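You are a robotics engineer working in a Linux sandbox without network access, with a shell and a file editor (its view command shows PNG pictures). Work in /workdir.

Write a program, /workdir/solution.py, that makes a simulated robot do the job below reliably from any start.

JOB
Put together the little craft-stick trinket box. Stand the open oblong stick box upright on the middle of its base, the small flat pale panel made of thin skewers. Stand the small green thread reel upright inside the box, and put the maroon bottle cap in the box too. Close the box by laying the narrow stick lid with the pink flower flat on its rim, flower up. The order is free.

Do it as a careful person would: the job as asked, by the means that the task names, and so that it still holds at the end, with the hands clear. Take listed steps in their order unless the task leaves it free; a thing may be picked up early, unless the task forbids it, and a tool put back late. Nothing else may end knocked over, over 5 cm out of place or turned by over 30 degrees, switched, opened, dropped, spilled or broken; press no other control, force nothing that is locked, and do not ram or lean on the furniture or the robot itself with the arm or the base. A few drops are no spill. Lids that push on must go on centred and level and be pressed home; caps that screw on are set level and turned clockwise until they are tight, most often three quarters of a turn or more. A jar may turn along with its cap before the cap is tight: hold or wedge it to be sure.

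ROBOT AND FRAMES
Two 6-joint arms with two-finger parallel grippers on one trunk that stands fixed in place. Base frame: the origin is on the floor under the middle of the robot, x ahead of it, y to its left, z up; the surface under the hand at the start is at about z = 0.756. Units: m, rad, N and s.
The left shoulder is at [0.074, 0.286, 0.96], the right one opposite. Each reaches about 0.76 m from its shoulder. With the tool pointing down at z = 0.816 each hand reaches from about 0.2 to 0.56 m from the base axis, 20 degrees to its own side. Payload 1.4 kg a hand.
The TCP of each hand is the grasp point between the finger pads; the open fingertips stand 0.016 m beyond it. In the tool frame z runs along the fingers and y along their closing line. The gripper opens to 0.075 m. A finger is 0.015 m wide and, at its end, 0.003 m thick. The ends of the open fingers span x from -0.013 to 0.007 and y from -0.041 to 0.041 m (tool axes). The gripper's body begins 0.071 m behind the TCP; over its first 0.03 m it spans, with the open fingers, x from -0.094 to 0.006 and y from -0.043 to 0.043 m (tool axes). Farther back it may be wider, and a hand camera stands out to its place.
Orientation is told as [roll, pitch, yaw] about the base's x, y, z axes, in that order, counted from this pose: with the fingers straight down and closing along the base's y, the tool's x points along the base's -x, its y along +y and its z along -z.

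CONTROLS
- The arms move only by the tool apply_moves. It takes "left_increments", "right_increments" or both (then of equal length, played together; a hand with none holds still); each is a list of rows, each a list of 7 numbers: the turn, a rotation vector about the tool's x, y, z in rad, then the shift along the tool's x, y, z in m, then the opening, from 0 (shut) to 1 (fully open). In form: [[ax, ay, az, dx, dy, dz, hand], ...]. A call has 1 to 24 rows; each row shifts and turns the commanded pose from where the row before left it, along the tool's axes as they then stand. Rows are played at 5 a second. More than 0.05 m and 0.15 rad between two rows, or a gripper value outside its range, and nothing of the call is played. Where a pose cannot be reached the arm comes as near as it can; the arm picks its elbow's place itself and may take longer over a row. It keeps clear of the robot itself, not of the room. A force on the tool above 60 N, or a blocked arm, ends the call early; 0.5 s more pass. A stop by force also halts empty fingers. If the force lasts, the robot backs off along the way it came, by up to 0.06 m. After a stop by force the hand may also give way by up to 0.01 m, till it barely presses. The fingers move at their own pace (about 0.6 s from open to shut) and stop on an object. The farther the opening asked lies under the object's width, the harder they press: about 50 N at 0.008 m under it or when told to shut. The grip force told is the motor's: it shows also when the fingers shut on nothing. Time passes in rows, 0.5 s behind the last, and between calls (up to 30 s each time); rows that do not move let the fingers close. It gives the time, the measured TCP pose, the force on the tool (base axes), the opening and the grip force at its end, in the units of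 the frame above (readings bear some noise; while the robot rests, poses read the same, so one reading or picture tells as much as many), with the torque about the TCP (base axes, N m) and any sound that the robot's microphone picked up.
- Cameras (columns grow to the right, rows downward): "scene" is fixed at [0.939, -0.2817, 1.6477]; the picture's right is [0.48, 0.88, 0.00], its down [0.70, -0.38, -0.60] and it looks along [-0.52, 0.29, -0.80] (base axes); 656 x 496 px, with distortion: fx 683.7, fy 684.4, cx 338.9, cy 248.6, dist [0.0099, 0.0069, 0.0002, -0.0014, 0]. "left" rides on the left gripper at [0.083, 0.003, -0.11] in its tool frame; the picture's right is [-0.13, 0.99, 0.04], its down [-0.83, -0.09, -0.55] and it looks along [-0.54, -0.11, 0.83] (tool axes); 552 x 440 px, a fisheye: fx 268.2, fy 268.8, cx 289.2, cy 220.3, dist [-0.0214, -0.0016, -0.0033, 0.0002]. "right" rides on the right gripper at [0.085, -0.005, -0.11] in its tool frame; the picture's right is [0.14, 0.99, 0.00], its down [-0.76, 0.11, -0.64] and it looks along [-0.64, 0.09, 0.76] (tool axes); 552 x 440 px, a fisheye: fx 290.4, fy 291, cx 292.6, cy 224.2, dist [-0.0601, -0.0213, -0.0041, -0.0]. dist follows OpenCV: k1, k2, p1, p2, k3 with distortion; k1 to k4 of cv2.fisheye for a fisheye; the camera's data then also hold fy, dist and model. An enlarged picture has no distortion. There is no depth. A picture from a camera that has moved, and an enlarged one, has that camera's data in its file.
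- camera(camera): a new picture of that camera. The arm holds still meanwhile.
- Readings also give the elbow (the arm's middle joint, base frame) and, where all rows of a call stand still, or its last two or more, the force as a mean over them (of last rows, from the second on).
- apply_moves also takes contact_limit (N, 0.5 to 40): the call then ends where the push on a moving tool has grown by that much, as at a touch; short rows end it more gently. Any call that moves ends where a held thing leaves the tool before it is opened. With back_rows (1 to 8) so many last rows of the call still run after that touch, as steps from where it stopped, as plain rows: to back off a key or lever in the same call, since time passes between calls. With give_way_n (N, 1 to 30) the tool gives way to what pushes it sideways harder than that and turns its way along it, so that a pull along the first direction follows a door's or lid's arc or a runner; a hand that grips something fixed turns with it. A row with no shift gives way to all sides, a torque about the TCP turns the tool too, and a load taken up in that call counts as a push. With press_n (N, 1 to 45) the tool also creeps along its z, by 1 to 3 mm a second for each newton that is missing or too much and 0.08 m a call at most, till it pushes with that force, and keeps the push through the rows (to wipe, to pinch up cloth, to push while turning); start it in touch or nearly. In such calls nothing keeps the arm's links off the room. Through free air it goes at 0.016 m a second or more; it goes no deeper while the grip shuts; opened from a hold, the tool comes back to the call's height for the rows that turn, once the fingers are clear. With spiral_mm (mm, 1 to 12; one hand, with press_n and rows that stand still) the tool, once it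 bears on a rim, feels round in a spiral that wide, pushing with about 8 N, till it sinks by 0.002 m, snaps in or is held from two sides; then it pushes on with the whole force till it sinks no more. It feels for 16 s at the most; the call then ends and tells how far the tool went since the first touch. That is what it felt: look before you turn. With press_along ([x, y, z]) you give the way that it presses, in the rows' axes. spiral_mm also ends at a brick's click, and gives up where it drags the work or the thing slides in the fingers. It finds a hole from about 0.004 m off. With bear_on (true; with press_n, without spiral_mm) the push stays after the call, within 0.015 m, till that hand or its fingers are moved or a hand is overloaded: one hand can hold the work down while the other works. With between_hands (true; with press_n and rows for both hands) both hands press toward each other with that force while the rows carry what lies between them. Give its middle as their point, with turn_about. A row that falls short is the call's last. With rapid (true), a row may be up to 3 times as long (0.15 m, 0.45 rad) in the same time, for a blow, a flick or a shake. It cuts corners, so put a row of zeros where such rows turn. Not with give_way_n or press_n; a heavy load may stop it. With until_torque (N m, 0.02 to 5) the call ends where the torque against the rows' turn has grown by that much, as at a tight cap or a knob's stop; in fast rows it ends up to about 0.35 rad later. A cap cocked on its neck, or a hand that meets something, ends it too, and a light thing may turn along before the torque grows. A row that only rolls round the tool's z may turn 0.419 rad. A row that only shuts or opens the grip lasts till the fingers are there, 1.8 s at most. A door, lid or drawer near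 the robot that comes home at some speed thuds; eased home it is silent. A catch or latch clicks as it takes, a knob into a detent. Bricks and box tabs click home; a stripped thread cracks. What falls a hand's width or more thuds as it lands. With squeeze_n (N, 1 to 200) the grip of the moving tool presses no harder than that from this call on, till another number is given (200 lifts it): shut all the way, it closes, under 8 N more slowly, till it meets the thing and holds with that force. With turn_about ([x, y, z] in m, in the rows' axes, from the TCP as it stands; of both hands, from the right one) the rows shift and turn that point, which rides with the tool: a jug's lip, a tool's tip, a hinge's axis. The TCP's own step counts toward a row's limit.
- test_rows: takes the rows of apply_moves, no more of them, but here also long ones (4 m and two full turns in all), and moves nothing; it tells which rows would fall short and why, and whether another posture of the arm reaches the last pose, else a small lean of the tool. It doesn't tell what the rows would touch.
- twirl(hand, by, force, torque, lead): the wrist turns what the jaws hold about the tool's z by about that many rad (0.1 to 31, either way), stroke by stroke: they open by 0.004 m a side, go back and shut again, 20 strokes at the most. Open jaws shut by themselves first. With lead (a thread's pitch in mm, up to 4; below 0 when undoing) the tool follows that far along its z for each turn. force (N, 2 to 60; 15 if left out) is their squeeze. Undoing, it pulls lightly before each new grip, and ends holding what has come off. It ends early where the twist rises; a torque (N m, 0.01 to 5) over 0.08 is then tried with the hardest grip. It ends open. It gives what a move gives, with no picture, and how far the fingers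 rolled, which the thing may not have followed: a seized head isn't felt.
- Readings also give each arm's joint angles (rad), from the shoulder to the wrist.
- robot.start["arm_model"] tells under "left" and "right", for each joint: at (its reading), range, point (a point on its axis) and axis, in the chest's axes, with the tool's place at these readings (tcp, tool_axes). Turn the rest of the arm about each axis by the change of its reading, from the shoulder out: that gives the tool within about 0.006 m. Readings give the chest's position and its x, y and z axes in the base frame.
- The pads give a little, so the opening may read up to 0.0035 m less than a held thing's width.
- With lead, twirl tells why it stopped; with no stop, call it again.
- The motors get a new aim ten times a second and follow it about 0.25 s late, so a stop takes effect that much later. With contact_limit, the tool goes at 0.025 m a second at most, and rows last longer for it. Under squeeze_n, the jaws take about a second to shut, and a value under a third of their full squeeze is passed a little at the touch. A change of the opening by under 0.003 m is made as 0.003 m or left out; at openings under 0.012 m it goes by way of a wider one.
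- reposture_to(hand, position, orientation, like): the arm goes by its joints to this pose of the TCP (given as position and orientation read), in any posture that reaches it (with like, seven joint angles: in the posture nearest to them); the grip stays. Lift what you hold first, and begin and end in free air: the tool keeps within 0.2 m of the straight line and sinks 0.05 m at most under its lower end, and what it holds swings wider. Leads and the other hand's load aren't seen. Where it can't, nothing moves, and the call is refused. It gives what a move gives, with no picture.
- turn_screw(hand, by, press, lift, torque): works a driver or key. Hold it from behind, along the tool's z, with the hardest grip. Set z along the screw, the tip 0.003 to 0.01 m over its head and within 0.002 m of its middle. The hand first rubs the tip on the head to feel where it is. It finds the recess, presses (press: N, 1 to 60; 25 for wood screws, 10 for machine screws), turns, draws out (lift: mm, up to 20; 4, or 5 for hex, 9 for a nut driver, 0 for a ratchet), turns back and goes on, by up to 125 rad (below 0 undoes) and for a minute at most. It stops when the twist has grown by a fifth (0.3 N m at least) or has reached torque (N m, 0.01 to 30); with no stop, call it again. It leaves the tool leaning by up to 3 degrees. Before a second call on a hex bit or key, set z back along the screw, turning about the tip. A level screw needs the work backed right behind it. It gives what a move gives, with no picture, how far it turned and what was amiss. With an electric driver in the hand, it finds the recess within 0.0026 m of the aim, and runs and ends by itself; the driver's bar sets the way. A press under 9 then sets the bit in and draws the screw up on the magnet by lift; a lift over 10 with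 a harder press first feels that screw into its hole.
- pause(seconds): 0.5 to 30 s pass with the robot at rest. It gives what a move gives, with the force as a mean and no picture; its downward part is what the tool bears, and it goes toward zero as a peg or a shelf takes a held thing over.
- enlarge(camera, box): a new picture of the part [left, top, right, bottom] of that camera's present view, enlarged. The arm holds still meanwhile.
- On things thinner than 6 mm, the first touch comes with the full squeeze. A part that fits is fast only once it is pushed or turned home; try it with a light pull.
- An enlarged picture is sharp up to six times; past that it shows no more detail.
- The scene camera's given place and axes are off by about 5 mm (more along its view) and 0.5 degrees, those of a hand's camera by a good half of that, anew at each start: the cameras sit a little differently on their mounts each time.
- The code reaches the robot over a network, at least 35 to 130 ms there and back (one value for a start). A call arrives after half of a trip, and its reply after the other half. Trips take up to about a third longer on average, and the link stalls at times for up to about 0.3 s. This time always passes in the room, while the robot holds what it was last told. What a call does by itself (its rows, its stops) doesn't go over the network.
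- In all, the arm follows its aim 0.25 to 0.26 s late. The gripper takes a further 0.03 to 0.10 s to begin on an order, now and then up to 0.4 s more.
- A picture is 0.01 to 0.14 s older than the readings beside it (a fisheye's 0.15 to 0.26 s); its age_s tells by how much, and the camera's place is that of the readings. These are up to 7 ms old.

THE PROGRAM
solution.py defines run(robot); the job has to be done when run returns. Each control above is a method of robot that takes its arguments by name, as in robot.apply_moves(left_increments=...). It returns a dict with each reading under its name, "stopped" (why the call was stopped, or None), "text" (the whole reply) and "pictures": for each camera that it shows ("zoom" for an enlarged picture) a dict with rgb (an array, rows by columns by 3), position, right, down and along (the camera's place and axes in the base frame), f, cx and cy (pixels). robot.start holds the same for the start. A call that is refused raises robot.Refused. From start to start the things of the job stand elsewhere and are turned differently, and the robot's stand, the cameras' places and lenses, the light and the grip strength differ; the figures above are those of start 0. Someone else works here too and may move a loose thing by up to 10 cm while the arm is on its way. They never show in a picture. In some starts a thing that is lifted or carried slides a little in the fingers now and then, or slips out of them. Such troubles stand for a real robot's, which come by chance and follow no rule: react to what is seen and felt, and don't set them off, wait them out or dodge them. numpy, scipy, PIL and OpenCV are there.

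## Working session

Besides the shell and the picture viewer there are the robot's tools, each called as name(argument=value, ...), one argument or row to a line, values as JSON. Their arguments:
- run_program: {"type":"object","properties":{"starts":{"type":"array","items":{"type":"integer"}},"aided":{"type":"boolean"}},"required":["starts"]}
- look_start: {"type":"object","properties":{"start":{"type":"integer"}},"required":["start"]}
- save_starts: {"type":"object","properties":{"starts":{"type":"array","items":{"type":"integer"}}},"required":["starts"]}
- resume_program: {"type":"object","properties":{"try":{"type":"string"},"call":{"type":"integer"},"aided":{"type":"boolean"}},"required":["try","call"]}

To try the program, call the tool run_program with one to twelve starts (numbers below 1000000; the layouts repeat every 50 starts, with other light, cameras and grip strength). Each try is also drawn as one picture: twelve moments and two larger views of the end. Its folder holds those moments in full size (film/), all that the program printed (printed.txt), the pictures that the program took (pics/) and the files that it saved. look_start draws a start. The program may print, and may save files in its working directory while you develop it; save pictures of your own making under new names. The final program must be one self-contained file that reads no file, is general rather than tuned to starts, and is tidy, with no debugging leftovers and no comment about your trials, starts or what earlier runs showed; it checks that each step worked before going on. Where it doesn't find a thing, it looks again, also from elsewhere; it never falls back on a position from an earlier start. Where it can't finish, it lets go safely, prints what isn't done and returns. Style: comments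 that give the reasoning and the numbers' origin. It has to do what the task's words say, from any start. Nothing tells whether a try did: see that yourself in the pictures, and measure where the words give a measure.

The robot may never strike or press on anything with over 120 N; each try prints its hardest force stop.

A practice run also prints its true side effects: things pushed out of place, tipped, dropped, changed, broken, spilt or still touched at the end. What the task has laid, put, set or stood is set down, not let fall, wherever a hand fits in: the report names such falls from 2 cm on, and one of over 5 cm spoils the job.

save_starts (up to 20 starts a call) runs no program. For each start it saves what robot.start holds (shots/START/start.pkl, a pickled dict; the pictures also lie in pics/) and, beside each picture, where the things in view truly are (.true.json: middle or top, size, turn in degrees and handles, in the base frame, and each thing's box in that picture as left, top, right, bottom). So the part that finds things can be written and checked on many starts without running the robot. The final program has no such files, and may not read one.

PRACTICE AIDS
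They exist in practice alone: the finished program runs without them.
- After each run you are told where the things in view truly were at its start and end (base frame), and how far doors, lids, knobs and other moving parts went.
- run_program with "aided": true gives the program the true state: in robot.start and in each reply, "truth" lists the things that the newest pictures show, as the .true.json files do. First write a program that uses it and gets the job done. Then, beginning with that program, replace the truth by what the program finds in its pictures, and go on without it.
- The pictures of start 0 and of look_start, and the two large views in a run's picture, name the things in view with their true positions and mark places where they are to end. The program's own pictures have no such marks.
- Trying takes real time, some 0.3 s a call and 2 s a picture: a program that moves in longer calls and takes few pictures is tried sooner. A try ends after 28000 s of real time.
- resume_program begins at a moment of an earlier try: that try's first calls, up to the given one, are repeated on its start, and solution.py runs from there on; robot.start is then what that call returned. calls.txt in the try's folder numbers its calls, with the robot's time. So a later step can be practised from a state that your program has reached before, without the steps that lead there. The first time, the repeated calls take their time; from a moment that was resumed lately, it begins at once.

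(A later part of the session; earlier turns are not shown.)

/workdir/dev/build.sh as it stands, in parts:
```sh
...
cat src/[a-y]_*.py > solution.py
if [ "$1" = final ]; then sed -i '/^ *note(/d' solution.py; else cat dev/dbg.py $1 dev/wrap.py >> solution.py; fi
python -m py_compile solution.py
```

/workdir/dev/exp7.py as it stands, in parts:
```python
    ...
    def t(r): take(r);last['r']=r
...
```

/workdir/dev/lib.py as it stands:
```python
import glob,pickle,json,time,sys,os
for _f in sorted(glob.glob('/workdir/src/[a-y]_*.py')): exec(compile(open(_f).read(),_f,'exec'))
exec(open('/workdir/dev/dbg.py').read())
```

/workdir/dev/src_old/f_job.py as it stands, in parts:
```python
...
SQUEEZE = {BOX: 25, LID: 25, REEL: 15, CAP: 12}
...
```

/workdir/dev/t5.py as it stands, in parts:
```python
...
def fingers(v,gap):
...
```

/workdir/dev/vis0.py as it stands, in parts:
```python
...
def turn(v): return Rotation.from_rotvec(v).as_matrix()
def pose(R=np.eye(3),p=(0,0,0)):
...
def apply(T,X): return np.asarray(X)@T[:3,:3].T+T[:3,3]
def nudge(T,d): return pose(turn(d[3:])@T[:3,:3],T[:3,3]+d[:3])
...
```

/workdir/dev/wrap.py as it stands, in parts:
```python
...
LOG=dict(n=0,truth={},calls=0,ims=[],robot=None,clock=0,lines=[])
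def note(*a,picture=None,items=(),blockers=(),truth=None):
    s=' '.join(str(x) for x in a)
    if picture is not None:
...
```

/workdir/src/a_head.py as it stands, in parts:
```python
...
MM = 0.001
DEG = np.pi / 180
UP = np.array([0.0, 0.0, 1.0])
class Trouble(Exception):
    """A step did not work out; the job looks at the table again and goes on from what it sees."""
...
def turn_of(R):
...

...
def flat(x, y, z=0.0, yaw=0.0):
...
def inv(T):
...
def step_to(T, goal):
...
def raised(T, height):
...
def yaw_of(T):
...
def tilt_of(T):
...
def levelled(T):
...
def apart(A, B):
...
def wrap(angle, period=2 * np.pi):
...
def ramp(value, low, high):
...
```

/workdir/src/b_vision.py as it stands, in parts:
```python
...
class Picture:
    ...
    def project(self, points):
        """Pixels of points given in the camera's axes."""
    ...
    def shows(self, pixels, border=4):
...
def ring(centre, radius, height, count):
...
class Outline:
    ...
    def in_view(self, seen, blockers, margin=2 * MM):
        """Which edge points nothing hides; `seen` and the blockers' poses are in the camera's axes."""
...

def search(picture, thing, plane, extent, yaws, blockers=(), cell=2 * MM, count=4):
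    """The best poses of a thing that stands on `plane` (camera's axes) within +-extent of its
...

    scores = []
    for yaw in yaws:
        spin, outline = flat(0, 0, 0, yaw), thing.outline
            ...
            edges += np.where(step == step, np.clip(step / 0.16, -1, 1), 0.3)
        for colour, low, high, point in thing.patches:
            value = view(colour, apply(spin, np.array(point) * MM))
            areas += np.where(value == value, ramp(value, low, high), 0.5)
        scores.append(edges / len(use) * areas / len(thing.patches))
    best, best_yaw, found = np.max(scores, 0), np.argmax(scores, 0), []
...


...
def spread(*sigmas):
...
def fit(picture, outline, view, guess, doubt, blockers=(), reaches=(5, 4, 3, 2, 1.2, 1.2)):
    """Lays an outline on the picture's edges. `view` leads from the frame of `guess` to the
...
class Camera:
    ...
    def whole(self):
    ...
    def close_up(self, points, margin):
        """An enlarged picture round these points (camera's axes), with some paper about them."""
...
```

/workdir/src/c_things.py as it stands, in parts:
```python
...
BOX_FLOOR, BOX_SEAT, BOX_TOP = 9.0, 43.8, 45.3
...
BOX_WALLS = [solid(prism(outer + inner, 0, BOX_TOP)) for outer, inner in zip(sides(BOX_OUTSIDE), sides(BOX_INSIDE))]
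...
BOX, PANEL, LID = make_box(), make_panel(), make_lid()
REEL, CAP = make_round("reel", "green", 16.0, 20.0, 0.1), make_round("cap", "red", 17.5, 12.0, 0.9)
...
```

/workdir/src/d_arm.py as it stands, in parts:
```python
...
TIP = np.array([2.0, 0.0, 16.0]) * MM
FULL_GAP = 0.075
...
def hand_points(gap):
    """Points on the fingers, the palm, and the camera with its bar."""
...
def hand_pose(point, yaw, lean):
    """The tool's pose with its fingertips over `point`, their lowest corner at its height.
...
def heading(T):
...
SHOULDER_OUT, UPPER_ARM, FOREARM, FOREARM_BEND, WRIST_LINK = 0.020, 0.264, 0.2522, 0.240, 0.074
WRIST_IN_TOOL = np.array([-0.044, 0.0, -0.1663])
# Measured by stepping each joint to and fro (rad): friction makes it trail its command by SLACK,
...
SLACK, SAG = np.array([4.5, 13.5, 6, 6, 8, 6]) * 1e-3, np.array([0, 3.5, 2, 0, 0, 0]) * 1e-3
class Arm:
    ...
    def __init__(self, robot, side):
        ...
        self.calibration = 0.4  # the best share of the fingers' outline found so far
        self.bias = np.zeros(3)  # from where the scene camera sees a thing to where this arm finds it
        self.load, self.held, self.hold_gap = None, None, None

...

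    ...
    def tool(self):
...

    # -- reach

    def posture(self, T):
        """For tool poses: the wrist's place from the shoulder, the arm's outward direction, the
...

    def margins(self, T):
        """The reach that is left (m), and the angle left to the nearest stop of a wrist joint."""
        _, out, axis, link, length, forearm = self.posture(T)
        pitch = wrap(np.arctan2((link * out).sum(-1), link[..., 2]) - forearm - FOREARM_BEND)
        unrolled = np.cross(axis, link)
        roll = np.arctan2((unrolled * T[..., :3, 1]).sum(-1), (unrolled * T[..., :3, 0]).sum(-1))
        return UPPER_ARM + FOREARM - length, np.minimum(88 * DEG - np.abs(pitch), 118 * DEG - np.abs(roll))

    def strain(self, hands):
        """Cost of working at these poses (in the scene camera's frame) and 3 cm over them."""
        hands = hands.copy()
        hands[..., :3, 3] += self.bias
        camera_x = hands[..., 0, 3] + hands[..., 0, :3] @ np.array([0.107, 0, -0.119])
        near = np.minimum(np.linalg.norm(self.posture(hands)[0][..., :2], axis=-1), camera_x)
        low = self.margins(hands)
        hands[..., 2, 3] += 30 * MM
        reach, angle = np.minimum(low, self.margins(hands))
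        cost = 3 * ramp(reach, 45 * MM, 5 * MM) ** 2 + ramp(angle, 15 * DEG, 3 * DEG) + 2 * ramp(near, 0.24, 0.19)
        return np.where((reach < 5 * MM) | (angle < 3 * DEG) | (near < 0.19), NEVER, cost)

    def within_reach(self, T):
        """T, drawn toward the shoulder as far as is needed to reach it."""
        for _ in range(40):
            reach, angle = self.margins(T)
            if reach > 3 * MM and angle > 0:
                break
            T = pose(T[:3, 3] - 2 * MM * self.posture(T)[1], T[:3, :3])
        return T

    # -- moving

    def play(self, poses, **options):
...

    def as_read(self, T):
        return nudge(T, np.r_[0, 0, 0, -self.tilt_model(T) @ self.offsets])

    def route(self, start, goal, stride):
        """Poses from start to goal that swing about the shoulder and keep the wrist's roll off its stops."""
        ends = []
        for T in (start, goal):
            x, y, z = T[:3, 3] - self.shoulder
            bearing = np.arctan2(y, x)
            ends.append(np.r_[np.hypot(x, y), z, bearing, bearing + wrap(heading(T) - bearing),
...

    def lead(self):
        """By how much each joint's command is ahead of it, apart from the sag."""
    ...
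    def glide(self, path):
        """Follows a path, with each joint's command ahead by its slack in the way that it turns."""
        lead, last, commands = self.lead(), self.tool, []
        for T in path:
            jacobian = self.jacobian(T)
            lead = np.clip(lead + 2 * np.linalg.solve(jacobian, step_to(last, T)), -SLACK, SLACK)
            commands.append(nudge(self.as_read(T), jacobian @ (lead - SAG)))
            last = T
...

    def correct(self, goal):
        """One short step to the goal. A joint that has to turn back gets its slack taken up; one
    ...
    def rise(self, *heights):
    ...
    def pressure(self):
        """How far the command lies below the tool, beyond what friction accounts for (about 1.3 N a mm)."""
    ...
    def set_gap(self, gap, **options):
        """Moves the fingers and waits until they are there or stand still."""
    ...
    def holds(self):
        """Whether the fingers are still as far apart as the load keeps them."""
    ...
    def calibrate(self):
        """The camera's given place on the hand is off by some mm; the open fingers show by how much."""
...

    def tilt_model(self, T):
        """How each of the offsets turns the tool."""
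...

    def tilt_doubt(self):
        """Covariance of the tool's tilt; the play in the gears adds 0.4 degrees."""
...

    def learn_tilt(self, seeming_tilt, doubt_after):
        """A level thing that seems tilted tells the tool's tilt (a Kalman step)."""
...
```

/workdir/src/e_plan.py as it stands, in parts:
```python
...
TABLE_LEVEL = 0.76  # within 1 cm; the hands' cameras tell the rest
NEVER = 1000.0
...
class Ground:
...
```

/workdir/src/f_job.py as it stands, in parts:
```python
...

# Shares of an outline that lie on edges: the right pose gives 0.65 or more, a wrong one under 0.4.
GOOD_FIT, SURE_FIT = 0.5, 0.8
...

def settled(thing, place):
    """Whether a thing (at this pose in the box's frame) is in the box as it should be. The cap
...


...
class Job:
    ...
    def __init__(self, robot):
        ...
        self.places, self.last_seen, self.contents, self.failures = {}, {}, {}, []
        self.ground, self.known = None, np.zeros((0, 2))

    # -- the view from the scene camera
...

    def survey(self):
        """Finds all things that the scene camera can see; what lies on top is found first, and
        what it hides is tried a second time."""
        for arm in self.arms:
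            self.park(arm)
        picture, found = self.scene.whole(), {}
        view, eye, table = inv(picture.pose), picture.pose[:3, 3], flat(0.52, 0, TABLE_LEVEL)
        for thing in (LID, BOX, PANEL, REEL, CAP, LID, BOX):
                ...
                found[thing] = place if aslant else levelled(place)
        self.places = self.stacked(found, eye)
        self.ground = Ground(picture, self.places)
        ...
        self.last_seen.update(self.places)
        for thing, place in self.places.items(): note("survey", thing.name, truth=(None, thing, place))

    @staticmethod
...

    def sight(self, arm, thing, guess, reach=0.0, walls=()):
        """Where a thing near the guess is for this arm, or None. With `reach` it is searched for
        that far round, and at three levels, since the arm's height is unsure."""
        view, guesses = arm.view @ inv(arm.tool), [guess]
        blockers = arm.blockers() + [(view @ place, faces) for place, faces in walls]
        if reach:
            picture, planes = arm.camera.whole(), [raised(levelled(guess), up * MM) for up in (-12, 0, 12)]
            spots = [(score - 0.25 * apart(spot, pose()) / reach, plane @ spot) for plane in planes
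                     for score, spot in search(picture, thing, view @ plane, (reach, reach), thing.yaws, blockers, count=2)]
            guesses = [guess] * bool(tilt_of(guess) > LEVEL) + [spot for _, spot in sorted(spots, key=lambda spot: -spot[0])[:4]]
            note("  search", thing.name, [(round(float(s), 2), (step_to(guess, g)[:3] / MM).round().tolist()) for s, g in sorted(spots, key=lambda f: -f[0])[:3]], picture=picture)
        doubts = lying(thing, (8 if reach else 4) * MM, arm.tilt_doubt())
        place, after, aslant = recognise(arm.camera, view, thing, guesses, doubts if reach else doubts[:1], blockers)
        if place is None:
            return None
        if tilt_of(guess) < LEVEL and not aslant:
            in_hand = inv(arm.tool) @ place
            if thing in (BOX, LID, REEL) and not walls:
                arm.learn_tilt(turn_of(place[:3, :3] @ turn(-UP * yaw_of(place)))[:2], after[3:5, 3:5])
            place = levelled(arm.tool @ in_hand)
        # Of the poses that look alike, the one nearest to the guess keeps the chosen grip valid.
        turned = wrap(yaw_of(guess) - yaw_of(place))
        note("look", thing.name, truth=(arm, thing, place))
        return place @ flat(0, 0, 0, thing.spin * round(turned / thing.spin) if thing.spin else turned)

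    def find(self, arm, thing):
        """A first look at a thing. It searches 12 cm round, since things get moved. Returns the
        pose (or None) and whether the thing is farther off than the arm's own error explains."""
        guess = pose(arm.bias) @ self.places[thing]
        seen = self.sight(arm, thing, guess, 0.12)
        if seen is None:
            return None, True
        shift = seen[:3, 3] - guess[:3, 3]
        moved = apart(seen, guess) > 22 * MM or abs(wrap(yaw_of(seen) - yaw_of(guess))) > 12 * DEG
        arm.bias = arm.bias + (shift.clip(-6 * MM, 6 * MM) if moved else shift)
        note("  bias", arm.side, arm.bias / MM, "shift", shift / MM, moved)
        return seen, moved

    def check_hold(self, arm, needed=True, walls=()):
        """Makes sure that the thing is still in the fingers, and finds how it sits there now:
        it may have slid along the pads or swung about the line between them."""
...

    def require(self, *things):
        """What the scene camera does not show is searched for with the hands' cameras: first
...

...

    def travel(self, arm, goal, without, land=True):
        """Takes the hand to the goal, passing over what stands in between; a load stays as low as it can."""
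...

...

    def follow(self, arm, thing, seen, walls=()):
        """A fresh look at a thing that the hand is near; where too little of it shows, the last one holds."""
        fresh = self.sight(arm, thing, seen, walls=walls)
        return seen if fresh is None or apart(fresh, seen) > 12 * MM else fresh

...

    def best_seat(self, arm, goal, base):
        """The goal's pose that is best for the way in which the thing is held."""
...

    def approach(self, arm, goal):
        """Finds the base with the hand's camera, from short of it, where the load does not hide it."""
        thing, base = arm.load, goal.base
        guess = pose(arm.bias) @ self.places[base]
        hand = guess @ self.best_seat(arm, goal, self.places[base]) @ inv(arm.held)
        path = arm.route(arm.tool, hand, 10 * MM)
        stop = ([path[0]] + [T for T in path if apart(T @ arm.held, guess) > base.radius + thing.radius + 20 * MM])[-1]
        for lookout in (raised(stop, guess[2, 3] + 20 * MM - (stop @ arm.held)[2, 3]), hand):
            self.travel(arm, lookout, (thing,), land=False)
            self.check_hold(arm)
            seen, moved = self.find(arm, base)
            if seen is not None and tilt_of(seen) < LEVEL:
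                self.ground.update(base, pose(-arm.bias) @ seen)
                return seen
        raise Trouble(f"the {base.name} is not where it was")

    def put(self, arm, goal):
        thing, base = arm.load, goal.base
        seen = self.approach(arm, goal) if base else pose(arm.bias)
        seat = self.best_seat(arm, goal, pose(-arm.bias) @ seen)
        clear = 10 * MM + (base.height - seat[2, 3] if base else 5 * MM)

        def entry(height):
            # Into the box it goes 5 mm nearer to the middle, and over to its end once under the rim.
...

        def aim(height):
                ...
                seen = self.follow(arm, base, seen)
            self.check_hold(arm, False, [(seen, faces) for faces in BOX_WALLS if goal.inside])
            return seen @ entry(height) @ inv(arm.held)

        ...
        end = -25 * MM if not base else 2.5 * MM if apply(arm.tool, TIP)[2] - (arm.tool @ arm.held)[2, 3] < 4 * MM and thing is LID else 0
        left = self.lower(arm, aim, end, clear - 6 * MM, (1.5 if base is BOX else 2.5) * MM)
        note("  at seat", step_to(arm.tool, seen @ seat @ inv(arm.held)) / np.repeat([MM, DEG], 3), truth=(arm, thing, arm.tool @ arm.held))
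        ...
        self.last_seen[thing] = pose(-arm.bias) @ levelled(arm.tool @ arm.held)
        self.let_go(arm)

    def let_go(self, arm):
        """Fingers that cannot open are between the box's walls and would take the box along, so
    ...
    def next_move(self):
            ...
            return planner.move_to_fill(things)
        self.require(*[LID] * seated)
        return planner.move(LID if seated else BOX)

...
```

```bash
cd /workdir; cp -r src dev/src_v2; python - <<'E'
import re
def sub(path,a,b,cnt=1):
    s=open(path).read();assert s.count(a)>=1,(path,a);open(path,'w').write(s.replace(a,b) if cnt==0 else s.replace(a,b,cnt))
def between(path,a,b,new):
    s=open(path).read();i=s.index(a);j=s.index(b,i);open(path,'w').write(s[:i]+new+s[j:])
P='src/d_arm.py'
between(P,'    def margins(self, T):','    # -- moving','''    def margins(self, T):
        """For poses as read: the reach that is left (m), and the angle to the nearest stop of a wrist joint."""
        _, out, axis, link, length, forearm = self.posture(T)
        pitch = wrap(np.arctan2((link * out).sum(-1), link[..., 2]) - forearm - FOREARM_BEND)
        unrolled = np.cross(axis, link)
        roll = np.arctan2((unrolled * T[..., :3, 1]).sum(-1), (unrolled * T[..., :3, 0]).sum(-1))
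        return LONGEST_SPAN - length, np.minimum(88 * DEG - np.abs(pitch), 118 * DEG - np.abs(roll))

    def reaches(self, T):
        return min(self.margins(self.as_read(T))) > 0

    def strain(self, hands):
        """Cost of working at these poses (in the scene camera's frame) and 3 cm over them."""
        hands = self.as_read(pose(self.bias) @ hands)
        camera_x = hands[..., 0, 3] + hands[..., 0, :3] @ np.array([0.107, 0, -0.119])
        near = np.minimum(np.linalg.norm(self.posture(hands)[0][..., :2], axis=-1), camera_x)
        low = self.margins(hands)
        hands[..., 2, 3] += 30 * MM
        reach, angle = np.minimum(low, self.margins(hands))
        cost = 3 * ramp(reach, 40 * MM, 0) ** 2 + 2 * ramp(angle, 15 * DEG, 3 * DEG) ** 2 + 2 * ramp(near, 0.24, 0.19)
        return np.where((reach < 0) | (angle < 3 * DEG) | (near < 0.19), NEVER, cost)

    def within_reach(self, T):
        """T, drawn toward the shoulder as far as is needed to reach it."""
        for _ in range(40):
            if self.reaches(T):
                break
            T = pose(T[:3, 3] - 2 * MM * self.posture(T)[1], T[:3, :3])
        return T

''')
sub(P,'WRIST_IN_TOOL =','LONGEST_SPAN = UPPER_ARM + FOREARM - 8 * MM  # any straighter, the elbow no longer follows its command\nWRIST_IN_TOOL =')
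between(P,'    def as_read(self, T):','    def route(','')
sub(P,'''    # -- reach
''','''    def as_read(self, T):
        """Tool poses as the motors would read them (the small turn is taken to second order)."""
        tilt, read = (self.tilt_model(T) @ self.offsets)[..., None], T.copy()
        first = np.cross(tilt, T[..., :3, :3], axis=-2)
        read[..., :3, :3] += np.cross(tilt, first, axis=-2) / 2 - first
        return read

    # -- reach
''')
sub(P,'''        lead, last, commands = self.lead(), self.tool, []
        for T in path:
''','''        lead, last, commands = self.lead(), self.read, []
        for T in self.as_read(np.array(path)):
''')
sub(P,'nudge(self.as_read(T), jacobian @ (lead - SAG))','nudge(T, jacobian @ (lead - SAG))')
between(P,'    def tilt_model(self, T):','    def tilt_doubt','''    def share_in_view(self, thing, place, tool):
        """How much of a thing's outline the camera would see with the tool at this pose."""
        seen, lens = self.view @ inv(tool) @ place, self.camera.lens
        framed = lens.shows(lens.project(apply(seen, thing.outline.far)), 30)
        return np.mean(framed & thing.outline.in_view(seen, self.blockers()))

    def tilt_model(self, T):
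        """How each of the offsets turns the tool."""
        wrist, _, axis, link, _, _ = self.posture(T)
        stretch = (np.linalg.norm(wrist[..., :2], axis=-1, keepdims=True) - 0.45) / 0.1
        x, y, z = np.moveaxis(T[..., :3, :3], -1, 0)
        return np.stack([axis, np.cross(axis, link), z, axis * stretch, x, y, 0 * x + (1, 0, 0), 0 * x + (0, 1, 0)], -1)

''')
sub(P,'''        self.bias = np.zeros(3)  # from where the scene camera sees a thing to where this arm finds it
''','''        # The bias leads from where the scene camera sees a thing to where this arm finds it.
        self.bias, self.bias_known = np.zeros(3), False
''')

P='src/b_vision.py'
sub(P,'def search(picture, thing, plane, extent, yaws, blockers=(), cell=2 * MM, count=4):','def search(picture, thing, plane, extent, blockers, on_paper=True, cell=2 * MM, count=3):')
sub(P,'''    scores = []
    for yaw in yaws:''','''    scores, yaws = [], thing.yaws
    colours = [patch for patch in thing.patches if on_paper or patch[0] != "paper"]
    for yaw in yaws:''')
sub(P,'in thing.patches:\n            value','in colours:\n            value')
sub(P,'areas / len(thing.patches)','areas / len(colours)')

P='src/f_job.py'
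between(P,'# Shares of an outline','def settled','''# Shares of an outline that lie on edges: the right pose gives 0.65 or more, a wrong one under 0.45.
# A plain circle fits more easily: 0.75 or more where it is right, up to 0.55 on other things.
LEAST_FIT, SURE_FIT = {BOX: 0.5, PANEL: 0.5, LID: 0.5, REEL: 0.62, CAP: 0.58}, 0.8
HALF_TURN = flat(0, 0, 0, np.pi)

# A pose to try, the covariance of its error, and by how much its fit must be better to count.
Trial = namedtuple("Trial", "place doubt handicap")


def doubt_of(thing, sideways, upward, tilt, yaw):
    doubt = spread(sideways, sideways, upward, 0, 0, yaw if thing.spin else 1e-4)
    doubt[3:5, 3:5] = tilt
    return doubt


def lying(thing, guesses, upward, tilt, may_slant=True):
    """Trials for a thing near these guesses: it lies level (as well as the covariance `tilt`
    knows that) or, far less likely, aslant on something."""
    guesses = [guess @ end for guess in guesses for end in [pose()] + [HALF_TURN] * (thing is BOX)]
    level = doubt_of(thing, 12 * MM, upward, tilt, 6 * DEG)
    aslant = doubt_of(thing, 12 * MM, max(upward, 5 * MM), spread(8 * DEG, 8 * DEG), 6 * DEG)
    return ([Trial(levelled(guess), level, 0) for guess in guesses]
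            + [Trial(guess, aslant, 0.15) for guess in guesses if may_slant])


def recognise(camera, view, thing, trials, blockers):
    """The trial that fits an enlarged picture best, with the pose and covariance found, or None."""
    best, found, pictures = LEAST_FIT[thing], None, []
    for guess, doubt, handicap in trials:
        picture = next((picture for spot, picture in pictures if np.linalg.norm(spot - guess[:3, 3]) < 10 * MM), None)
        if picture is None:
            picture = camera.close_up(apply(view @ guess, thing.corners), 18 * MM)
            pictures.append((guess[:3, 3], picture))
        place, after, share = fit(picture, thing.outline, view, guess, doubt, blockers)
        note("  fit", thing.name, handicap, round(share, 2), step_to(guess, place) / np.repeat([MM, DEG], 3), picture=picture, items=[(thing.outline, view @ place)], blockers=blockers)
        if share - handicap > best and abs(place[2, 3] - guess[2, 3]) < 3.5 * np.sqrt(doubt[2, 2]) + MM:
            best, found = share - handicap, Trial(place, after, handicap)
        if best > SURE_FIT - handicap:
            break
    return found


''')
between(P,'        view, eye, table = inv(picture.pose)','        self.places = self.stacked','''        view, eye = inv(picture.pose), picture.pose[:3, 3]
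        for thing in (LID, BOX, PANEL, REEL, CAP, LID, BOX):
            if thing in found:
                continue
            # From afar a thing's distance is unsure, so what may hide it is drawn 2 % nearer.
            blockers = [(view @ pose(0.02 * (eye - place[:3, 3])) @ place, faces)
                        for other, place in found.items() if other is not PANEL for faces in other.solids]
            # The part of the table that the arms reach; the lid may also be on the box.
            planes = [(flat(0.49, 0, TABLE_LEVEL), (0.25, 0.52), True)]
            if thing is LID and BOX in self.last_seen:
                planes += [(flat(*self.last_seen[BOX][:2, 3], TABLE_LEVEL + 0.05), (0.06, 0.06), False)]
            spots = [(score, plane @ spot) for plane, extent, on_paper in planes
                     for score, spot in search(picture, thing, view @ plane, extent, blockers, on_paper)]
            guesses = [guess for _, guess in sorted(spots, key=lambda spot: -spot[0])]
            if thing in (BOX, PANEL) and thing in self.last_seen:
                guesses.insert(thing is BOX and LID not in found, self.last_seen[thing])
            guesses = [guess for guess in guesses if thing.outline.in_view(view @ guess, blockers).mean() > 0.2]
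            trials = lying(thing, guesses, 10 * MM, spread(DEG / 2, DEG / 2), thing in (BOX, LID))
            best = recognise(self.scene, view, thing, trials, blockers)
            if best:
                found[thing] = best.place if best.handicap else levelled(best.place)
''')
sub(P,'''        for thing, place in self.places.items(): note("survey", thing.name, truth=(None, thing, place))
''','''        note("survey", places=self.places)
''')
between(P,'    def sight(self','    def require(self','''    def sight(self, arm, thing, guess, reach=0.0, walls=()):
        """Where a thing near the guess is for this arm, or None. With `reach` it is searched for
        that far round. `walls` are the solids about a thing in the box, whose floor tells its height."""
        view, tilt = arm.view @ inv(arm.tool), arm.tilt_doubt()
        blockers = arm.blockers() + [(view @ place, faces) for place, faces in walls]
        # Between two looks from near by, only the gears' play of 3 or 4 mm changes where it seems to be.
        trials = [Trial(guess, doubt_of(thing, 3 * MM, 1.5 * MM, tilt, 2 * DEG), 0)]
        if reach:
            picture, plane = arm.camera.whole(), levelled(guess)
            spots = search(picture, thing, view @ plane, (reach, reach), blockers, not walls)
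            spots.sort(key=lambda spot: 0.2 * apart(spot[1], pose()) / reach - spot[0])
            note("  search", thing.name, [(round(float(s), 2), (g[:2, 3] / MM).round().tolist()) for s, g in spots], picture=picture)
            upward = (1 if walls else 4 if arm.bias_known else 10) * MM
            trials = lying(thing, [plane @ spot for _, spot in spots] + [guess], upward, tilt)
        best = recognise(arm.camera, view, thing, trials, blockers)
        if not best:
            return None
        place = best.place
        if not best.handicap and (reach or tilt_of(guess) < DEG):
            in_hand = inv(arm.tool) @ place
            if thing in (BOX, LID, REEL) and not walls and arm.share_in_view(thing, place, arm.tool) > 0.5:
                arm.learn_tilt(turn_of(place[:3, :3] @ turn(-UP * yaw_of(place)))[:2], best.doubt[3:5, 3:5])
            place = levelled(arm.tool @ in_hand)
        # Of the poses that look alike, the one nearest to the guess keeps the chosen grip valid.
        turned = wrap(yaw_of(guess) - yaw_of(place))
        note("look", thing.name, round(arm.share_in_view(thing, place, arm.tool), 2), truth=(arm, thing, place))
        return place @ flat(0, 0, 0, thing.spin * round(turned / thing.spin) if thing.spin else turned)

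    def find(self, arm, thing):
        """A first look at a thing. It searches 12 cm round, since things get moved. Returns the
        pose (or None) and whether the thing is farther off than the errors of arm and camera explain."""
        guess = pose(arm.bias) @ self.places[thing]
        seen = self.sight(arm, thing, guess, 0.12)
        if seen is None:
            return None, True
        shift = seen[:3, 3] - guess[:3, 3]
        moved = (apart(seen, guess) > (20 if arm.bias_known else 32) * MM
                 or abs(wrap(yaw_of(seen) - yaw_of(guess))) > 12 * DEG)
        arm.bias = arm.bias + (np.r_[shift[:2].clip(-4 * MM, 4 * MM), shift[2]] if moved else shift)
        arm.bias_known |= not moved
        # Most of the bias is the scene camera's, so it is the best guess for the other arm too.
        for other in self.arms:
            other.bias = other.bias if other.bias_known else arm.bias
        note("  bias", arm.side, arm.bias / MM, "shift", shift / MM, moved)
        return seen, moved

    def follow(self, arm, thing, seen, walls=()):
        """A fresh look at a thing that the hand is near; where too little of it shows, the last one holds."""
        fresh = self.sight(arm, thing, seen, walls=walls)
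        if fresh is None and not walls and arm.share_in_view(thing, seen, arm.tool) > 0.5:
            fresh = self.sight(arm, thing, seen, 20 * MM)
            if fresh is None:
                raise Trouble(f"the {thing.name} is no longer there")
        return seen if fresh is None else fresh

    def check_hold(self, arm, needed=True, walls=(), sureness=0.3):
        """Makes sure that the thing is still in the fingers, and finds how it sits there now. Mostly
        that is as before (within `sureness`, mm or degrees), but it may have slid along the pads
        or swung about the line between them."""
        thing = arm.load
        if not arm.holds():
            raise Trouble(f"the {thing.name} slipped out")
        slides = [pose((x * MM, 0, z * MM)) for x, z in ((0, 8), (-8, 4), (8, 4), (0, 16))]
        swings = [pose(TIP / 2, turn((0, angle * DEG, 0))) @ pose(-TIP / 2) for angle in (-12, 12, -25, 25)]
        loose = spread(4 * MM, 1.5 * MM, 4 * MM, 2 * DEG, 5 * DEG, 2 * DEG)
        trials = [Trial(arm.held, spread(*sureness * np.repeat([MM, DEG], 3)), 0)]
        trials += [Trial(change @ arm.held, loose, 0.08) for change in [pose()] + (slides + swings) * needed]
        blockers = arm.blockers(with_load=False) + [(arm.view @ inv(arm.tool) @ place, faces) for place, faces in walls]
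        best = recognise(arm.camera, arm.view, thing, trials, blockers)
        if not best and needed:
            raise Trouble(f"the {thing.name} has shifted in the fingers")
        arm.held = best.place if best else arm.held
        note("hold", thing.name, round(arm.gap / MM, 1), best and best.handicap, truth=(arm, thing, arm.tool @ arm.held))

    def look_down_on(self, place, turned_from=()):
        """Brings a hand's camera as steeply over the place as reach allows, if it can with a
        heading other than those given, and returns its arm."""
        hands = np.array([hand_pose(place[:3, 3] + turn(UP * yaw) @ (beyond, 0, up), yaw, lean) for yaw in TURNS
                          for lean in LEANS for beyond in (0.03, 0.06, 0.09) for up in (0.085, 0.12)])
        stale = [sum(3 * (abs(wrap(heading(hand) - yaw)) < 50 * DEG) for yaw in turned_from) for hand in hands]
        options = []
        for arm in self.arms:
            rays = (hands @ inv(arm.view))[:, :3, 3] - place[:3, 3]
            cost = self.ground.stances(arm, hands, FULL_GAP, ()) + stale
            cost += 6 * np.hypot(*rays.T[:2]) / rays[:, 2] + 10 * rays[:, 2]
            options.append((cost.min(), arm, hands[cost.argmin()]))
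        cost, arm, hand = min(options, key=lambda option: option[0])
        if cost >= NEVER:
            return None
        self.make_way_for(arm)
        arm.opening = 1.0
        self.travel(arm, pose(arm.bias) @ hand, ())
        arm.calibrate()
        return arm

    def walls(self, box, without=None):
        """The solids of a box at this pose and of what is in it."""
        return [(box, faces) for faces in BOX_WALLS] + [(box @ place, faces) for thing, place in self.contents.items()
                                                        if thing is not without for faces in thing.solids]

    def inspect(self):
        """Looks into the box, from up to three sides, for what was put there or is not on the table."""
        self.contents, headings = {}, []
        wanted = [thing for thing in (REEL, CAP) if thing in self.put_in or thing not in self.places]
        while len(self.contents) < len(wanted) and len(headings) < 3:
            arm = self.look_down_on(self.places[BOX], headings)
            if not arm:
                return
            headings.append(heading(arm.tool))
            box, moved = self.find(arm, BOX)
            if moved:
                raise Trouble("the box is not where it was")
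            for thing in [thing for thing in wanted if thing not in self.contents]:
                seen = self.sight(arm, thing, box @ pose(UP * BOX_FLOOR * MM), 0.03, self.walls(box))
                if seen is not None and over(BOX, box, seen[:3, 3]):
                    self.contents[thing] = inv(box) @ seen
                    self.places[thing] = self.places[BOX] @ self.contents[thing]
                    note("inside", thing.name, self.contents[thing][:3, 3] / MM, round(tilt_of(self.contents[thing]) / DEG), inbox=thing)
        self.put_in = set(self.contents)

''')
sub(P,'''        self.ground, self.known = None, np.zeros((0, 2))
''','''        self.put_in, self.ground, self.known = set(), None, np.zeros((0, 2))
''')
sub(P,'''    def survey(self):''','''    def make_way_for(self, arm):
        for other in self.arms:
            if other is not arm:
                self.park(other)

    def survey(self):''')
sub(P,'''        for arm in self.arms:
            if arm is not move.arm:
                self.park(arm)
''','''        self.make_way_for(move.arm)
''')
between(P,'    def travel(self','    def best_seat','''    def headroom(self, arm, hands, without):
        """How far hand and load have to rise from these poses to pass 12 mm over all that is near."""
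        points = hand_points(max(arm.gap, arm.opening * FULL_GAP))
        if arm.load:
            points = np.vstack([points, apply(arm.held, arm.load.footprint)])
        return (self.ground.overlap(pose(-arm.bias) @ np.array(hands), points, 16 * MM, without) + 12 * MM).clip(0)

    def travel(self, arm, goal, without, land=True):
        """Takes the hand to the goal, passing over what stands in between; a load stays as low as it can."""
        path = arm.route(arm.tool, goal, 10 * MM)
        steps = np.arange(len(path))
        lift = (self.headroom(arm, path, without) - 6 * MM * np.abs(steps[:, None] - steps)).max(1)
        path = [arm.within_reach(raised(T, up)) for T, up in zip(path, lift)]
        arm.glide(path[:-1:2 if arm.load else 3] + path[-1:] + [arm.within_reach(goal)] * land)

    def lower(self, arm, aim, end, tight, tolerance):
        """Lowers the hand in short steps until it is `end` over the pose that `aim` gives anew
        for each height, or until it stalls. Below the height `tight` it goes on only while it
        is lined up within the tolerance. Returns the height that is left."""
        height, asked, stalls = tight + 1, 0.0, 0
        for count in range(50):
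            goal, before = aim(height), height
            centre = arm.held if arm.load else pose(TIP)
            miss = step_to(arm.tool @ centre, goal @ centre)
            # A turn makes joints go back through their slack, which costs a mm or two; a slight one is not worth it.
            miss[3:] *= np.linalg.norm(miss[3:]) > (1 if height > tight + 6 * MM else 2) * DEG
            goal, height = nudge(arm.tool @ centre, miss) @ inv(centre), -miss[2]
            off = max(np.linalg.norm(miss[:2]) / tolerance, np.linalg.norm(miss[3:]) / (2.5 * DEG)) / (1 + count / 25)
            if asked > 1.5 * MM:
                stalls = stalls + 1 if before - height < 0.3 * asked else 0
            note("  miss", miss / np.repeat([MM, DEG], 3), "press", round(arm.pressure() / MM, 1), "stalls", stalls, "lead", arm.lead() * 1e3, "margins", np.array(arm.margins(arm.read)) / (MM, DEG))
            if height < end + MM and off < 1.5 or stalls >= 3 and arm.pressure() > 3 * MM or stalls >= 5:
                return height
            if height > tight + 6 * MM:
                to = max(tight + 3 * MM, height - 20 * MM)
            elif off < 1:
                to = max(end - 0.5 * MM, height - (6 if height > 8 * MM and not stalls else 3) * MM)
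            else:
                to = max(end, height - 0.5 * MM, tight * (height > tight - 2 * MM))
            asked = height - to
            arm.correct(raised(goal, to))
        raise Trouble("the hand does not get lined up")

    def pick(self, move):
        arm, thing, grip = move.arm, move.thing, move.grip
        self.places[thing], arm.opening = move.place, 1.0
        self.travel(arm, raised(pose(arm.bias) @ move.place @ grip.hand, 70 * MM - grip.tip), ())
        arm.calibrate()
        # What is in the box is mostly hidden, so the box is followed in its stead.
        inside = thing in self.contents
        guide, offset = (BOX, inv(self.places[BOX]) @ move.place) if inside else (thing, pose())
        seen, moved = self.find(arm, guide)
        if moved:
            raise Trouble(f"the {guide.name} is not where it was")
        if not arm.reaches(raised(seen @ offset @ grip.hand, 10 * MM)):
            raise Trouble(f"the {thing.name} is farther off than it seemed")
        arm.set_gap(grip.gap, squeeze_n=SQUEEZE[thing])

        def aim(height):
            nonlocal seen
            seen = self.follow(arm, guide, seen)
            return seen @ offset @ grip.hand

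        # A grip at the table's level goes down until the fingertips touch.
        tight = 5 * MM + guide.height - offset[2, 3] - grip.tip
        if self.lower(arm, aim, 0 if grip.tip else -5 * MM, tight, 2.2 * MM) > 3.5 * MM:
            raise Trouble(f"the fingers do not get down beside the {thing.name}")
        held = inv(arm.tool) @ seen @ offset
        arm.set_gap(0)
        note("  gap", arm.gap / MM, "expected", grip.width / MM)
        if abs(arm.gap - grip.width) > min(5 * MM, 0.6 * grip.width):
            arm.set_gap(grip.gap)
            raise Trouble(f"the fingers did not get the {thing.name}")
        # Closing has drawn the thing to the middle between the fingers.
        held[1, 3] = inv(grip.hand)[1, 3]
        arm.load, arm.held, arm.hold_gap = thing, held, arm.gap
        self.contents.pop(thing, None)
        self.put_in.discard(thing)
        arm.rise(*np.array((3, 9, 18, 27, 36, 45) if inside else (3, 9, 18)) * MM)
        self.check_hold(arm, sureness=1.5)

''')
sub(P,'''    def follow(self, arm, thing, seen, walls=()):''','''    def follow(self, arm, thing, seen):''')
sub(P,'''        fresh = self.sight(arm, thing, seen, walls=walls)
        if fresh is None and not walls and''','''        fresh = self.sight(arm, thing, seen)
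        if fresh is None and''')
between(P,'    def approach(self','    def put(self','''    def approach(self, arm, goal):
        """Finds the base with the hand's camera, from a place near it where the load hides little of it."""
        thing, base = arm.load, goal.base
        guess = pose(arm.bias) @ self.places[base]
        hand = guess @ self.best_seat(arm, goal, self.places[base]) @ inv(arm.held)
        low = raised(hand, guess[2, 3] + 20 * MM - (hand @ arm.held)[2, 3])
        hands = np.array([low] + [pose(point * MM) @ low for r in (30, 60, 90, 120) for point in ring((0, 0), r, 0, 12)])
        hands[:, 2, 3] += self.headroom(arm, hands, (thing,)) + 4 * MM
        cost = self.ground.stances(arm, pose(-arm.bias) @ hands, arm.gap, (thing,))
        cost += [8 * ramp(arm.share_in_view(base, guess, T), 0.75, 0) + 10 * apart(T, hand) + 5 * apart(T, arm.tool)
                 for T in hands]
        for _ in range(2):
            lookout = hands[cost.argmin()]
            cost += [3 * (apart(T, lookout) < 45 * MM) for T in hands]
            self.travel(arm, lookout, (thing,), land=False)
            self.check_hold(arm)
            seen, _ = self.find(arm, base)
            if seen is not None and tilt_of(seen) < LEVEL:
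                self.ground.update(base, pose(-arm.bias) @ seen)
                return seen
        raise Trouble(f"the {base.name} is not where it was")

''')
sub(P,'clear = 10 * MM + (base.height','clear = 13 * MM + (base.height')
sub(P,'end, clear - 6 * MM,','end, clear - 8 * MM,')
sub(P,'self.check_hold(arm, False, [(seen, faces) for faces in BOX_WALLS if goal.inside])','self.check_hold(arm, False, self.walls(seen) * goal.inside)')
sub(P,'''        self.let_go(arm)

    def let_go''','''        if goal.inside:
            self.put_in.add(thing)
        self.let_go(arm)

    def let_go''')
sub(P,'''        self.require(*[LID] * seated)
        return planner.move(LID if seated else BOX)''','''        if not seated:
            return planner.move(BOX)
        self.require(LID)
        return planner.move(LID)''')
sub(P,'''    def walls(self, box, without=None):
        """The solids of a box at this pose and of what is in it."""
        return [(box, faces) for faces in BOX_WALLS] + [(box @ place, faces) for thing, place in self.contents.items()
                                                        if thing is not without for faces in thing.solids]
''','''    def walls(self, box):
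        """The solids of a box at this pose and of what is in it."""
        things = [(box @ place, faces) for thing, place in self.contents.items() for faces in thing.solids]
        return things + [(box, faces) for faces in BOX_WALLS]
''')
P='dev/wrap.py'
sub(P,"def note(*a,picture=None,items=(),blockers=(),truth=None):\n","def note(*a,picture=None,items=(),blockers=(),truth=None,places=None,inbox=None):\n    if places is not None:\n        for t,p in places.items(): note('survey',t.name,truth=(None,t,p))\n        return\n    if inbox is not None and inbox.name in LOG['truth']: a=a+('true',(inv(LOG['truth']['box'])@LOG['truth'][inbox.name])[:3,3]*1e3)\n")
E
dev/build.sh; cat dev/t8.py; cat dev/t2.py
```

```text
exec(open('/workdir/dev/lib.py').read())
from multiprocessing import Pool
def one(s):
    class R: start=pickle.load(open(f'shots/{s}/start.pkl','rb'))
    pic=Picture(R.start['pictures']['scene']);places={}
    T=truths(json.load(open(f'shots/{s}/pics/000_scene.true.json'))['things'])
    for th in THINGS:
        plane=flat(*T[th.name][:2,3],0.76);places[th]=plane@search(pic,th,inv(pic.pose)@plane,(0.03,0.03),th.yaws)[0][1]
    arms=[Arm(R,'left'),Arm(R,'right')];t0=time.process_time();g=Ground(pic,places);done=set();out=f'{s:2d}'
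    known=np.vstack([apply(p,t.corners)[:,:2] for t,p in places.items()])
    for it in range(9):
        g.cache={};P=Planner(arms,g,g.places,known,[]);miss=[t for t in (CAP,REEL) if t not in done]
        m=P.move_to_fill(miss) if miss else P.move(BOX) if not stands_on(g.places[BOX],g.places[PANEL]) else P.move(LID)
        total,th,arm,gr,src,goal=m;lean=(np.pi-tilt_of(gr.hand))/DEG
        base=g.places[goal.base] if goal.base else np.eye(4);gap=gr.width+RELEASE[th]
        c=g.stances(arm,base@goal.poses@gr.hand,gap,(th,goal.base))+goal.costs_with(gr.hand[None],gap)[:,0]
        seat=goal.poses[c.argmin()];dst=base@seat;c0=g.stances(arm,(src@gr.hand)[None],gr.gap,(th,))[0]
        out+=f'|{th.name}>{goal.base.name[0] if goal.base else "s"} {arm.side[0].upper()}{lean:.0f}{"o" if gr.gap>0.07 else "f" if gr.gap==0.056 else ""} {c0:.1f}+{c.min():.1f}'+(f'^{seat[2,3]/MM-9:.0f}' if goal.inside and seat[2,3]>0.01 else '')
        if total>=NEVER: out+=' IMPOSSIBLE';break
        if goal.base is BOX: done.add(th);del g.places[th]
        else: g.places[th]=dst
        if LID in done: break
    return out+f' {time.process_time()-t0:.0f}s'
with Pool(os.cpu_count()) as p: print('\n'.join(p.map(one,map(int,sys.argv[1:]),1)))
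exec(open('/workdir/dev/lib.py').read())
for s in range(30):
    S=pickle.load(open(f'shots/{s}/start.pkl','rb'));pic=Picture(S['pictures']['scene'])
    T=truths(json.load(open(f'shots/{s}/pics/000_scene.true.json'))['things'])
    plane=flat(0.5,0,0.76);out=f'{s:2d} ';t0=time.time()
    for th in THINGS:
        c=search(pic,th,inv(pic.pose)@plane,(0.28,0.5),th.yaws)
        c=[(sc,plane@p) for sc,p in c]
        good=[(i,sc,p) for i,(sc,p) in enumerate(c) if th.name in T and apart(p,T[th.name])<0.035]
        bad=max([sc for sc,p in c if th.name not in T or apart(p,T[th.name])>0.035],default=0)
        out+=f'| {th.name} '+(f'#{good[0][0]} {good[0][1]:.2f} {wrap(yaw_of(good[0][2])-yaw_of(T[th.name]))/DEG if th.spin else 0:4.0f}' if good else ' MISS      ')+f' {bad:.2f} '
    print(out,round(time.time()-t0,1))
```

```bash
cd /workdir; sed -i 's/(0.03,0.03),th.yaws)/(0.03,0.03),())/' dev/t8.py; sed -i "s/    known=np.vstack/    for a in arms: a.offsets=np.random.default_rng(s+len(a.side)).normal(size=8)*np.array([2.5,2,2,.5,.4,.4,.4,.4])*DEG*float(os.environ.get('OFF',0))\n    known=np.vstack/" dev/t8.py; OFF=1 OMP_NUM_THREADS=1 QUIET=1 python dev/t8.py $(seq 0 29)
cat > dev/ov.sh <<'E'
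#!/bin/bash
# overview of runs' logs
for d in /workdir/runs/$1*; do echo "== $(basename $d)"
grep -E "MOVE|PRINT|inside|at seat|TEXT|bias.*True" $d/log.txt | sed -E 's/esttilt/et/; s/\| true//; s/ +/ /g; s/\[ /[/g; s/([0-9]\.[0-9])[0-9]{5,}/\1/g; s/^\[([0-9]+) [0-9]+s\]/\1/; s/PRINT (Looking again, since)?/!!/; s/ gap [0-9.]+ cost/ c/; s/at seat \[([^ ]+ [^ ]+ [^ ]+) [^]]*\]/seat \1/' | cut -c1-${2:-130}
done
E
```

```text
 0|box>s R20o 0.0+0.0|cap>b L20 0.0+0.0|reel>b L20 0.0+1.1^3|box>p L40 0.0+0.0|lid>b R40f 0.5+0.0 18s
 1|box>s R20 0.1+0.0|cap>b L30 0.0+0.2|reel>b L30 0.0+1.3^3|box>p L30 0.0+0.0|lid>b R40f 0.2+0.0 17s
 2|box>s R10o 0.0+0.0|cap>b L20 0.0+0.0|reel>b L20 0.0+1.1^3|box>p L30o 0.0+0.0|lid>b R30f 0.0+0.5 17s
 3|box>p R40o 0.0+0.0|cap>b L30 0.0+0.0|reel>s L40 0.0+0.0|reel>b R30 0.0+1.2^3|lid>b R30f 0.0+1.1 16s
 4|box>p R30o 0.0+0.0|cap>b L30 0.0+0.0|reel>b L30 0.0+2.6^3|lid>b L40f 0.0+0.5 17s
 5|box>p R30 0.0+0.0|cap>b L30 0.0+0.2|reel>b R40 0.5+2.8^9|lid>b R10 0.0+0.0 16s
 6|box>s R30o 0.0+0.0|cap>b L30 0.0+0.0|reel>b L30 0.0+1.2^3|box>p R40 0.0+0.0|lid>b R40f 0.0+0.0 16s
 7|box>s R0o 0.0+0.0|cap>b L40 0.0+0.9^3|reel>b L30 0.0+1.2^3|box>p R30o 0.0+0.0|lid>b R30 0.1+0.0 16s
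 8|box>p L30o 0.1+0.0|cap>b L20 0.0+0.0|reel>b L20 0.0+3.0^9|lid>b L20f 0.0+0.0 13s
 9|box>s R0 0.0+0.0|cap>b L20 0.0+0.0|reel>b L30 0.0+1.2^3|box>p R30 0.0+0.0|lid>b R30f 0.0+0.2 18s
10|cap>s L20 0.0+0.1|cap>b R30 0.0+0.0|reel>b R30 0.0+1.2^3|box>p R30o 0.0+0.0|lid>b R30f 0.0+0.0 14s
11|box>p R40 0.0+0.2|cap>b L20 0.0+0.4|reel>b L30 0.0+3.9^6|lid>b R40f 0.5+0.8 15s
12|box>p L30 0.0+0.0|cap>b L20 0.0+0.0|reel>b L20 0.0+3.0^9|lid>b L10f 0.0+0.5 15s
13|box>p R20o 1.1+0.1|cap>b R40 0.0+0.9^3|reel>b R30 0.1+1.2^3|lid>b R0f 0.0+0.3 11s
14|cap>b R30 1.0+0.0|reel>b R40 0.0+2.8^9|box>p R20o 0.0+0.0|lid>b R20f 0.0+0.0 10s
15|box>s R30 0.0+0.0|cap>b L20 0.0+0.0|reel>b L20 0.0+1.1^3|box>p L40o 0.0+0.0|lid>b R40f 0.0+0.6 16s
16|box>s R0 0.0+0.0|cap>b L30 0.0+0.5|reel>b R30 0.0+1.2^3|box>p R30o 0.0+0.0|lid>b R20f 0.2+0.0 16s
17|box>p R30 0.0+0.0|cap>b L20 0.0+0.0|reel>b L20 0.0+1.1^3|lid>b R20f 0.5+0.1 7s
18|box>s R10o 0.0+0.0|cap>b L20 0.0+0.0|reel>b L30 0.0+1.2^3|box>p R40o 0.0+0.3|lid>b R40 0.0+0.8 15s
19|box>p R50o 0.0+0.0|cap>b L20 0.0+0.0|reel>b L20 0.0+1.7^3|lid>b L20f 0.0+0.5 6s
20|cap>b R40 2.3+1.0^3|reel>b R20 0.0+1.2^3|box>p R40o 0.0+0.2|lid>b R40 0.0+0.7 8s
21|box>p R30 0.0+0.0|cap>b L40 0.0+1.0^3|reel>b L30 0.0+2.3^3|lid>b R30f 0.0+0.0 16s
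22|box>p R0o 0.0+0.0|cap>b R20 0.5+0.0|reel>b R30 0.0+1.2^3|lid>b R0 0.0+0.0 6s
23|box>s R30o 0.0+0.0|cap>b L40 0.0+1.5^3|reel>b L30 0.0+1.7^3|box>p R30 0.0+0.3|lid>b R40f 0.0+0.0 13s
24|box>p R20 0.5+0.1|cap>b R40 0.7+0.9^3|reel>b R30 0.0+1.6^3|lid>b R30f 1.2+0.0 11s
25|box>s R20o 0.0+0.0|cap>b R30 0.0+0.0|reel>b L30 0.0+1.2^3|box>p R30o 0.0+0.1|lid>b R40f 0.0+0.2 17s
26|box>p L40o 0.9+0.0|cap>b L20 0.0+0.0|reel>b L30 0.0+1.3^3|lid>b L20f 0.4+0.0 6s
27|cap>b R30 0.9+0.0|reel>b R30 0.0+1.2^3|box>p R20o 0.0+0.0|lid>b R10f 0.0+0.0 10s
28|box>p L50 0.0+0.3|cap>b L20 0.0+0.1|reel>b L30 0.0+1.2^3|lid>b L30f 0.0+0.5 6s
29|cap>b R40 0.8+0.9^3|reel>b R20 0.0+1.1^3|box>p R0o 0.0+0.0|lid>b R0f 0.5+0.0 9s
```

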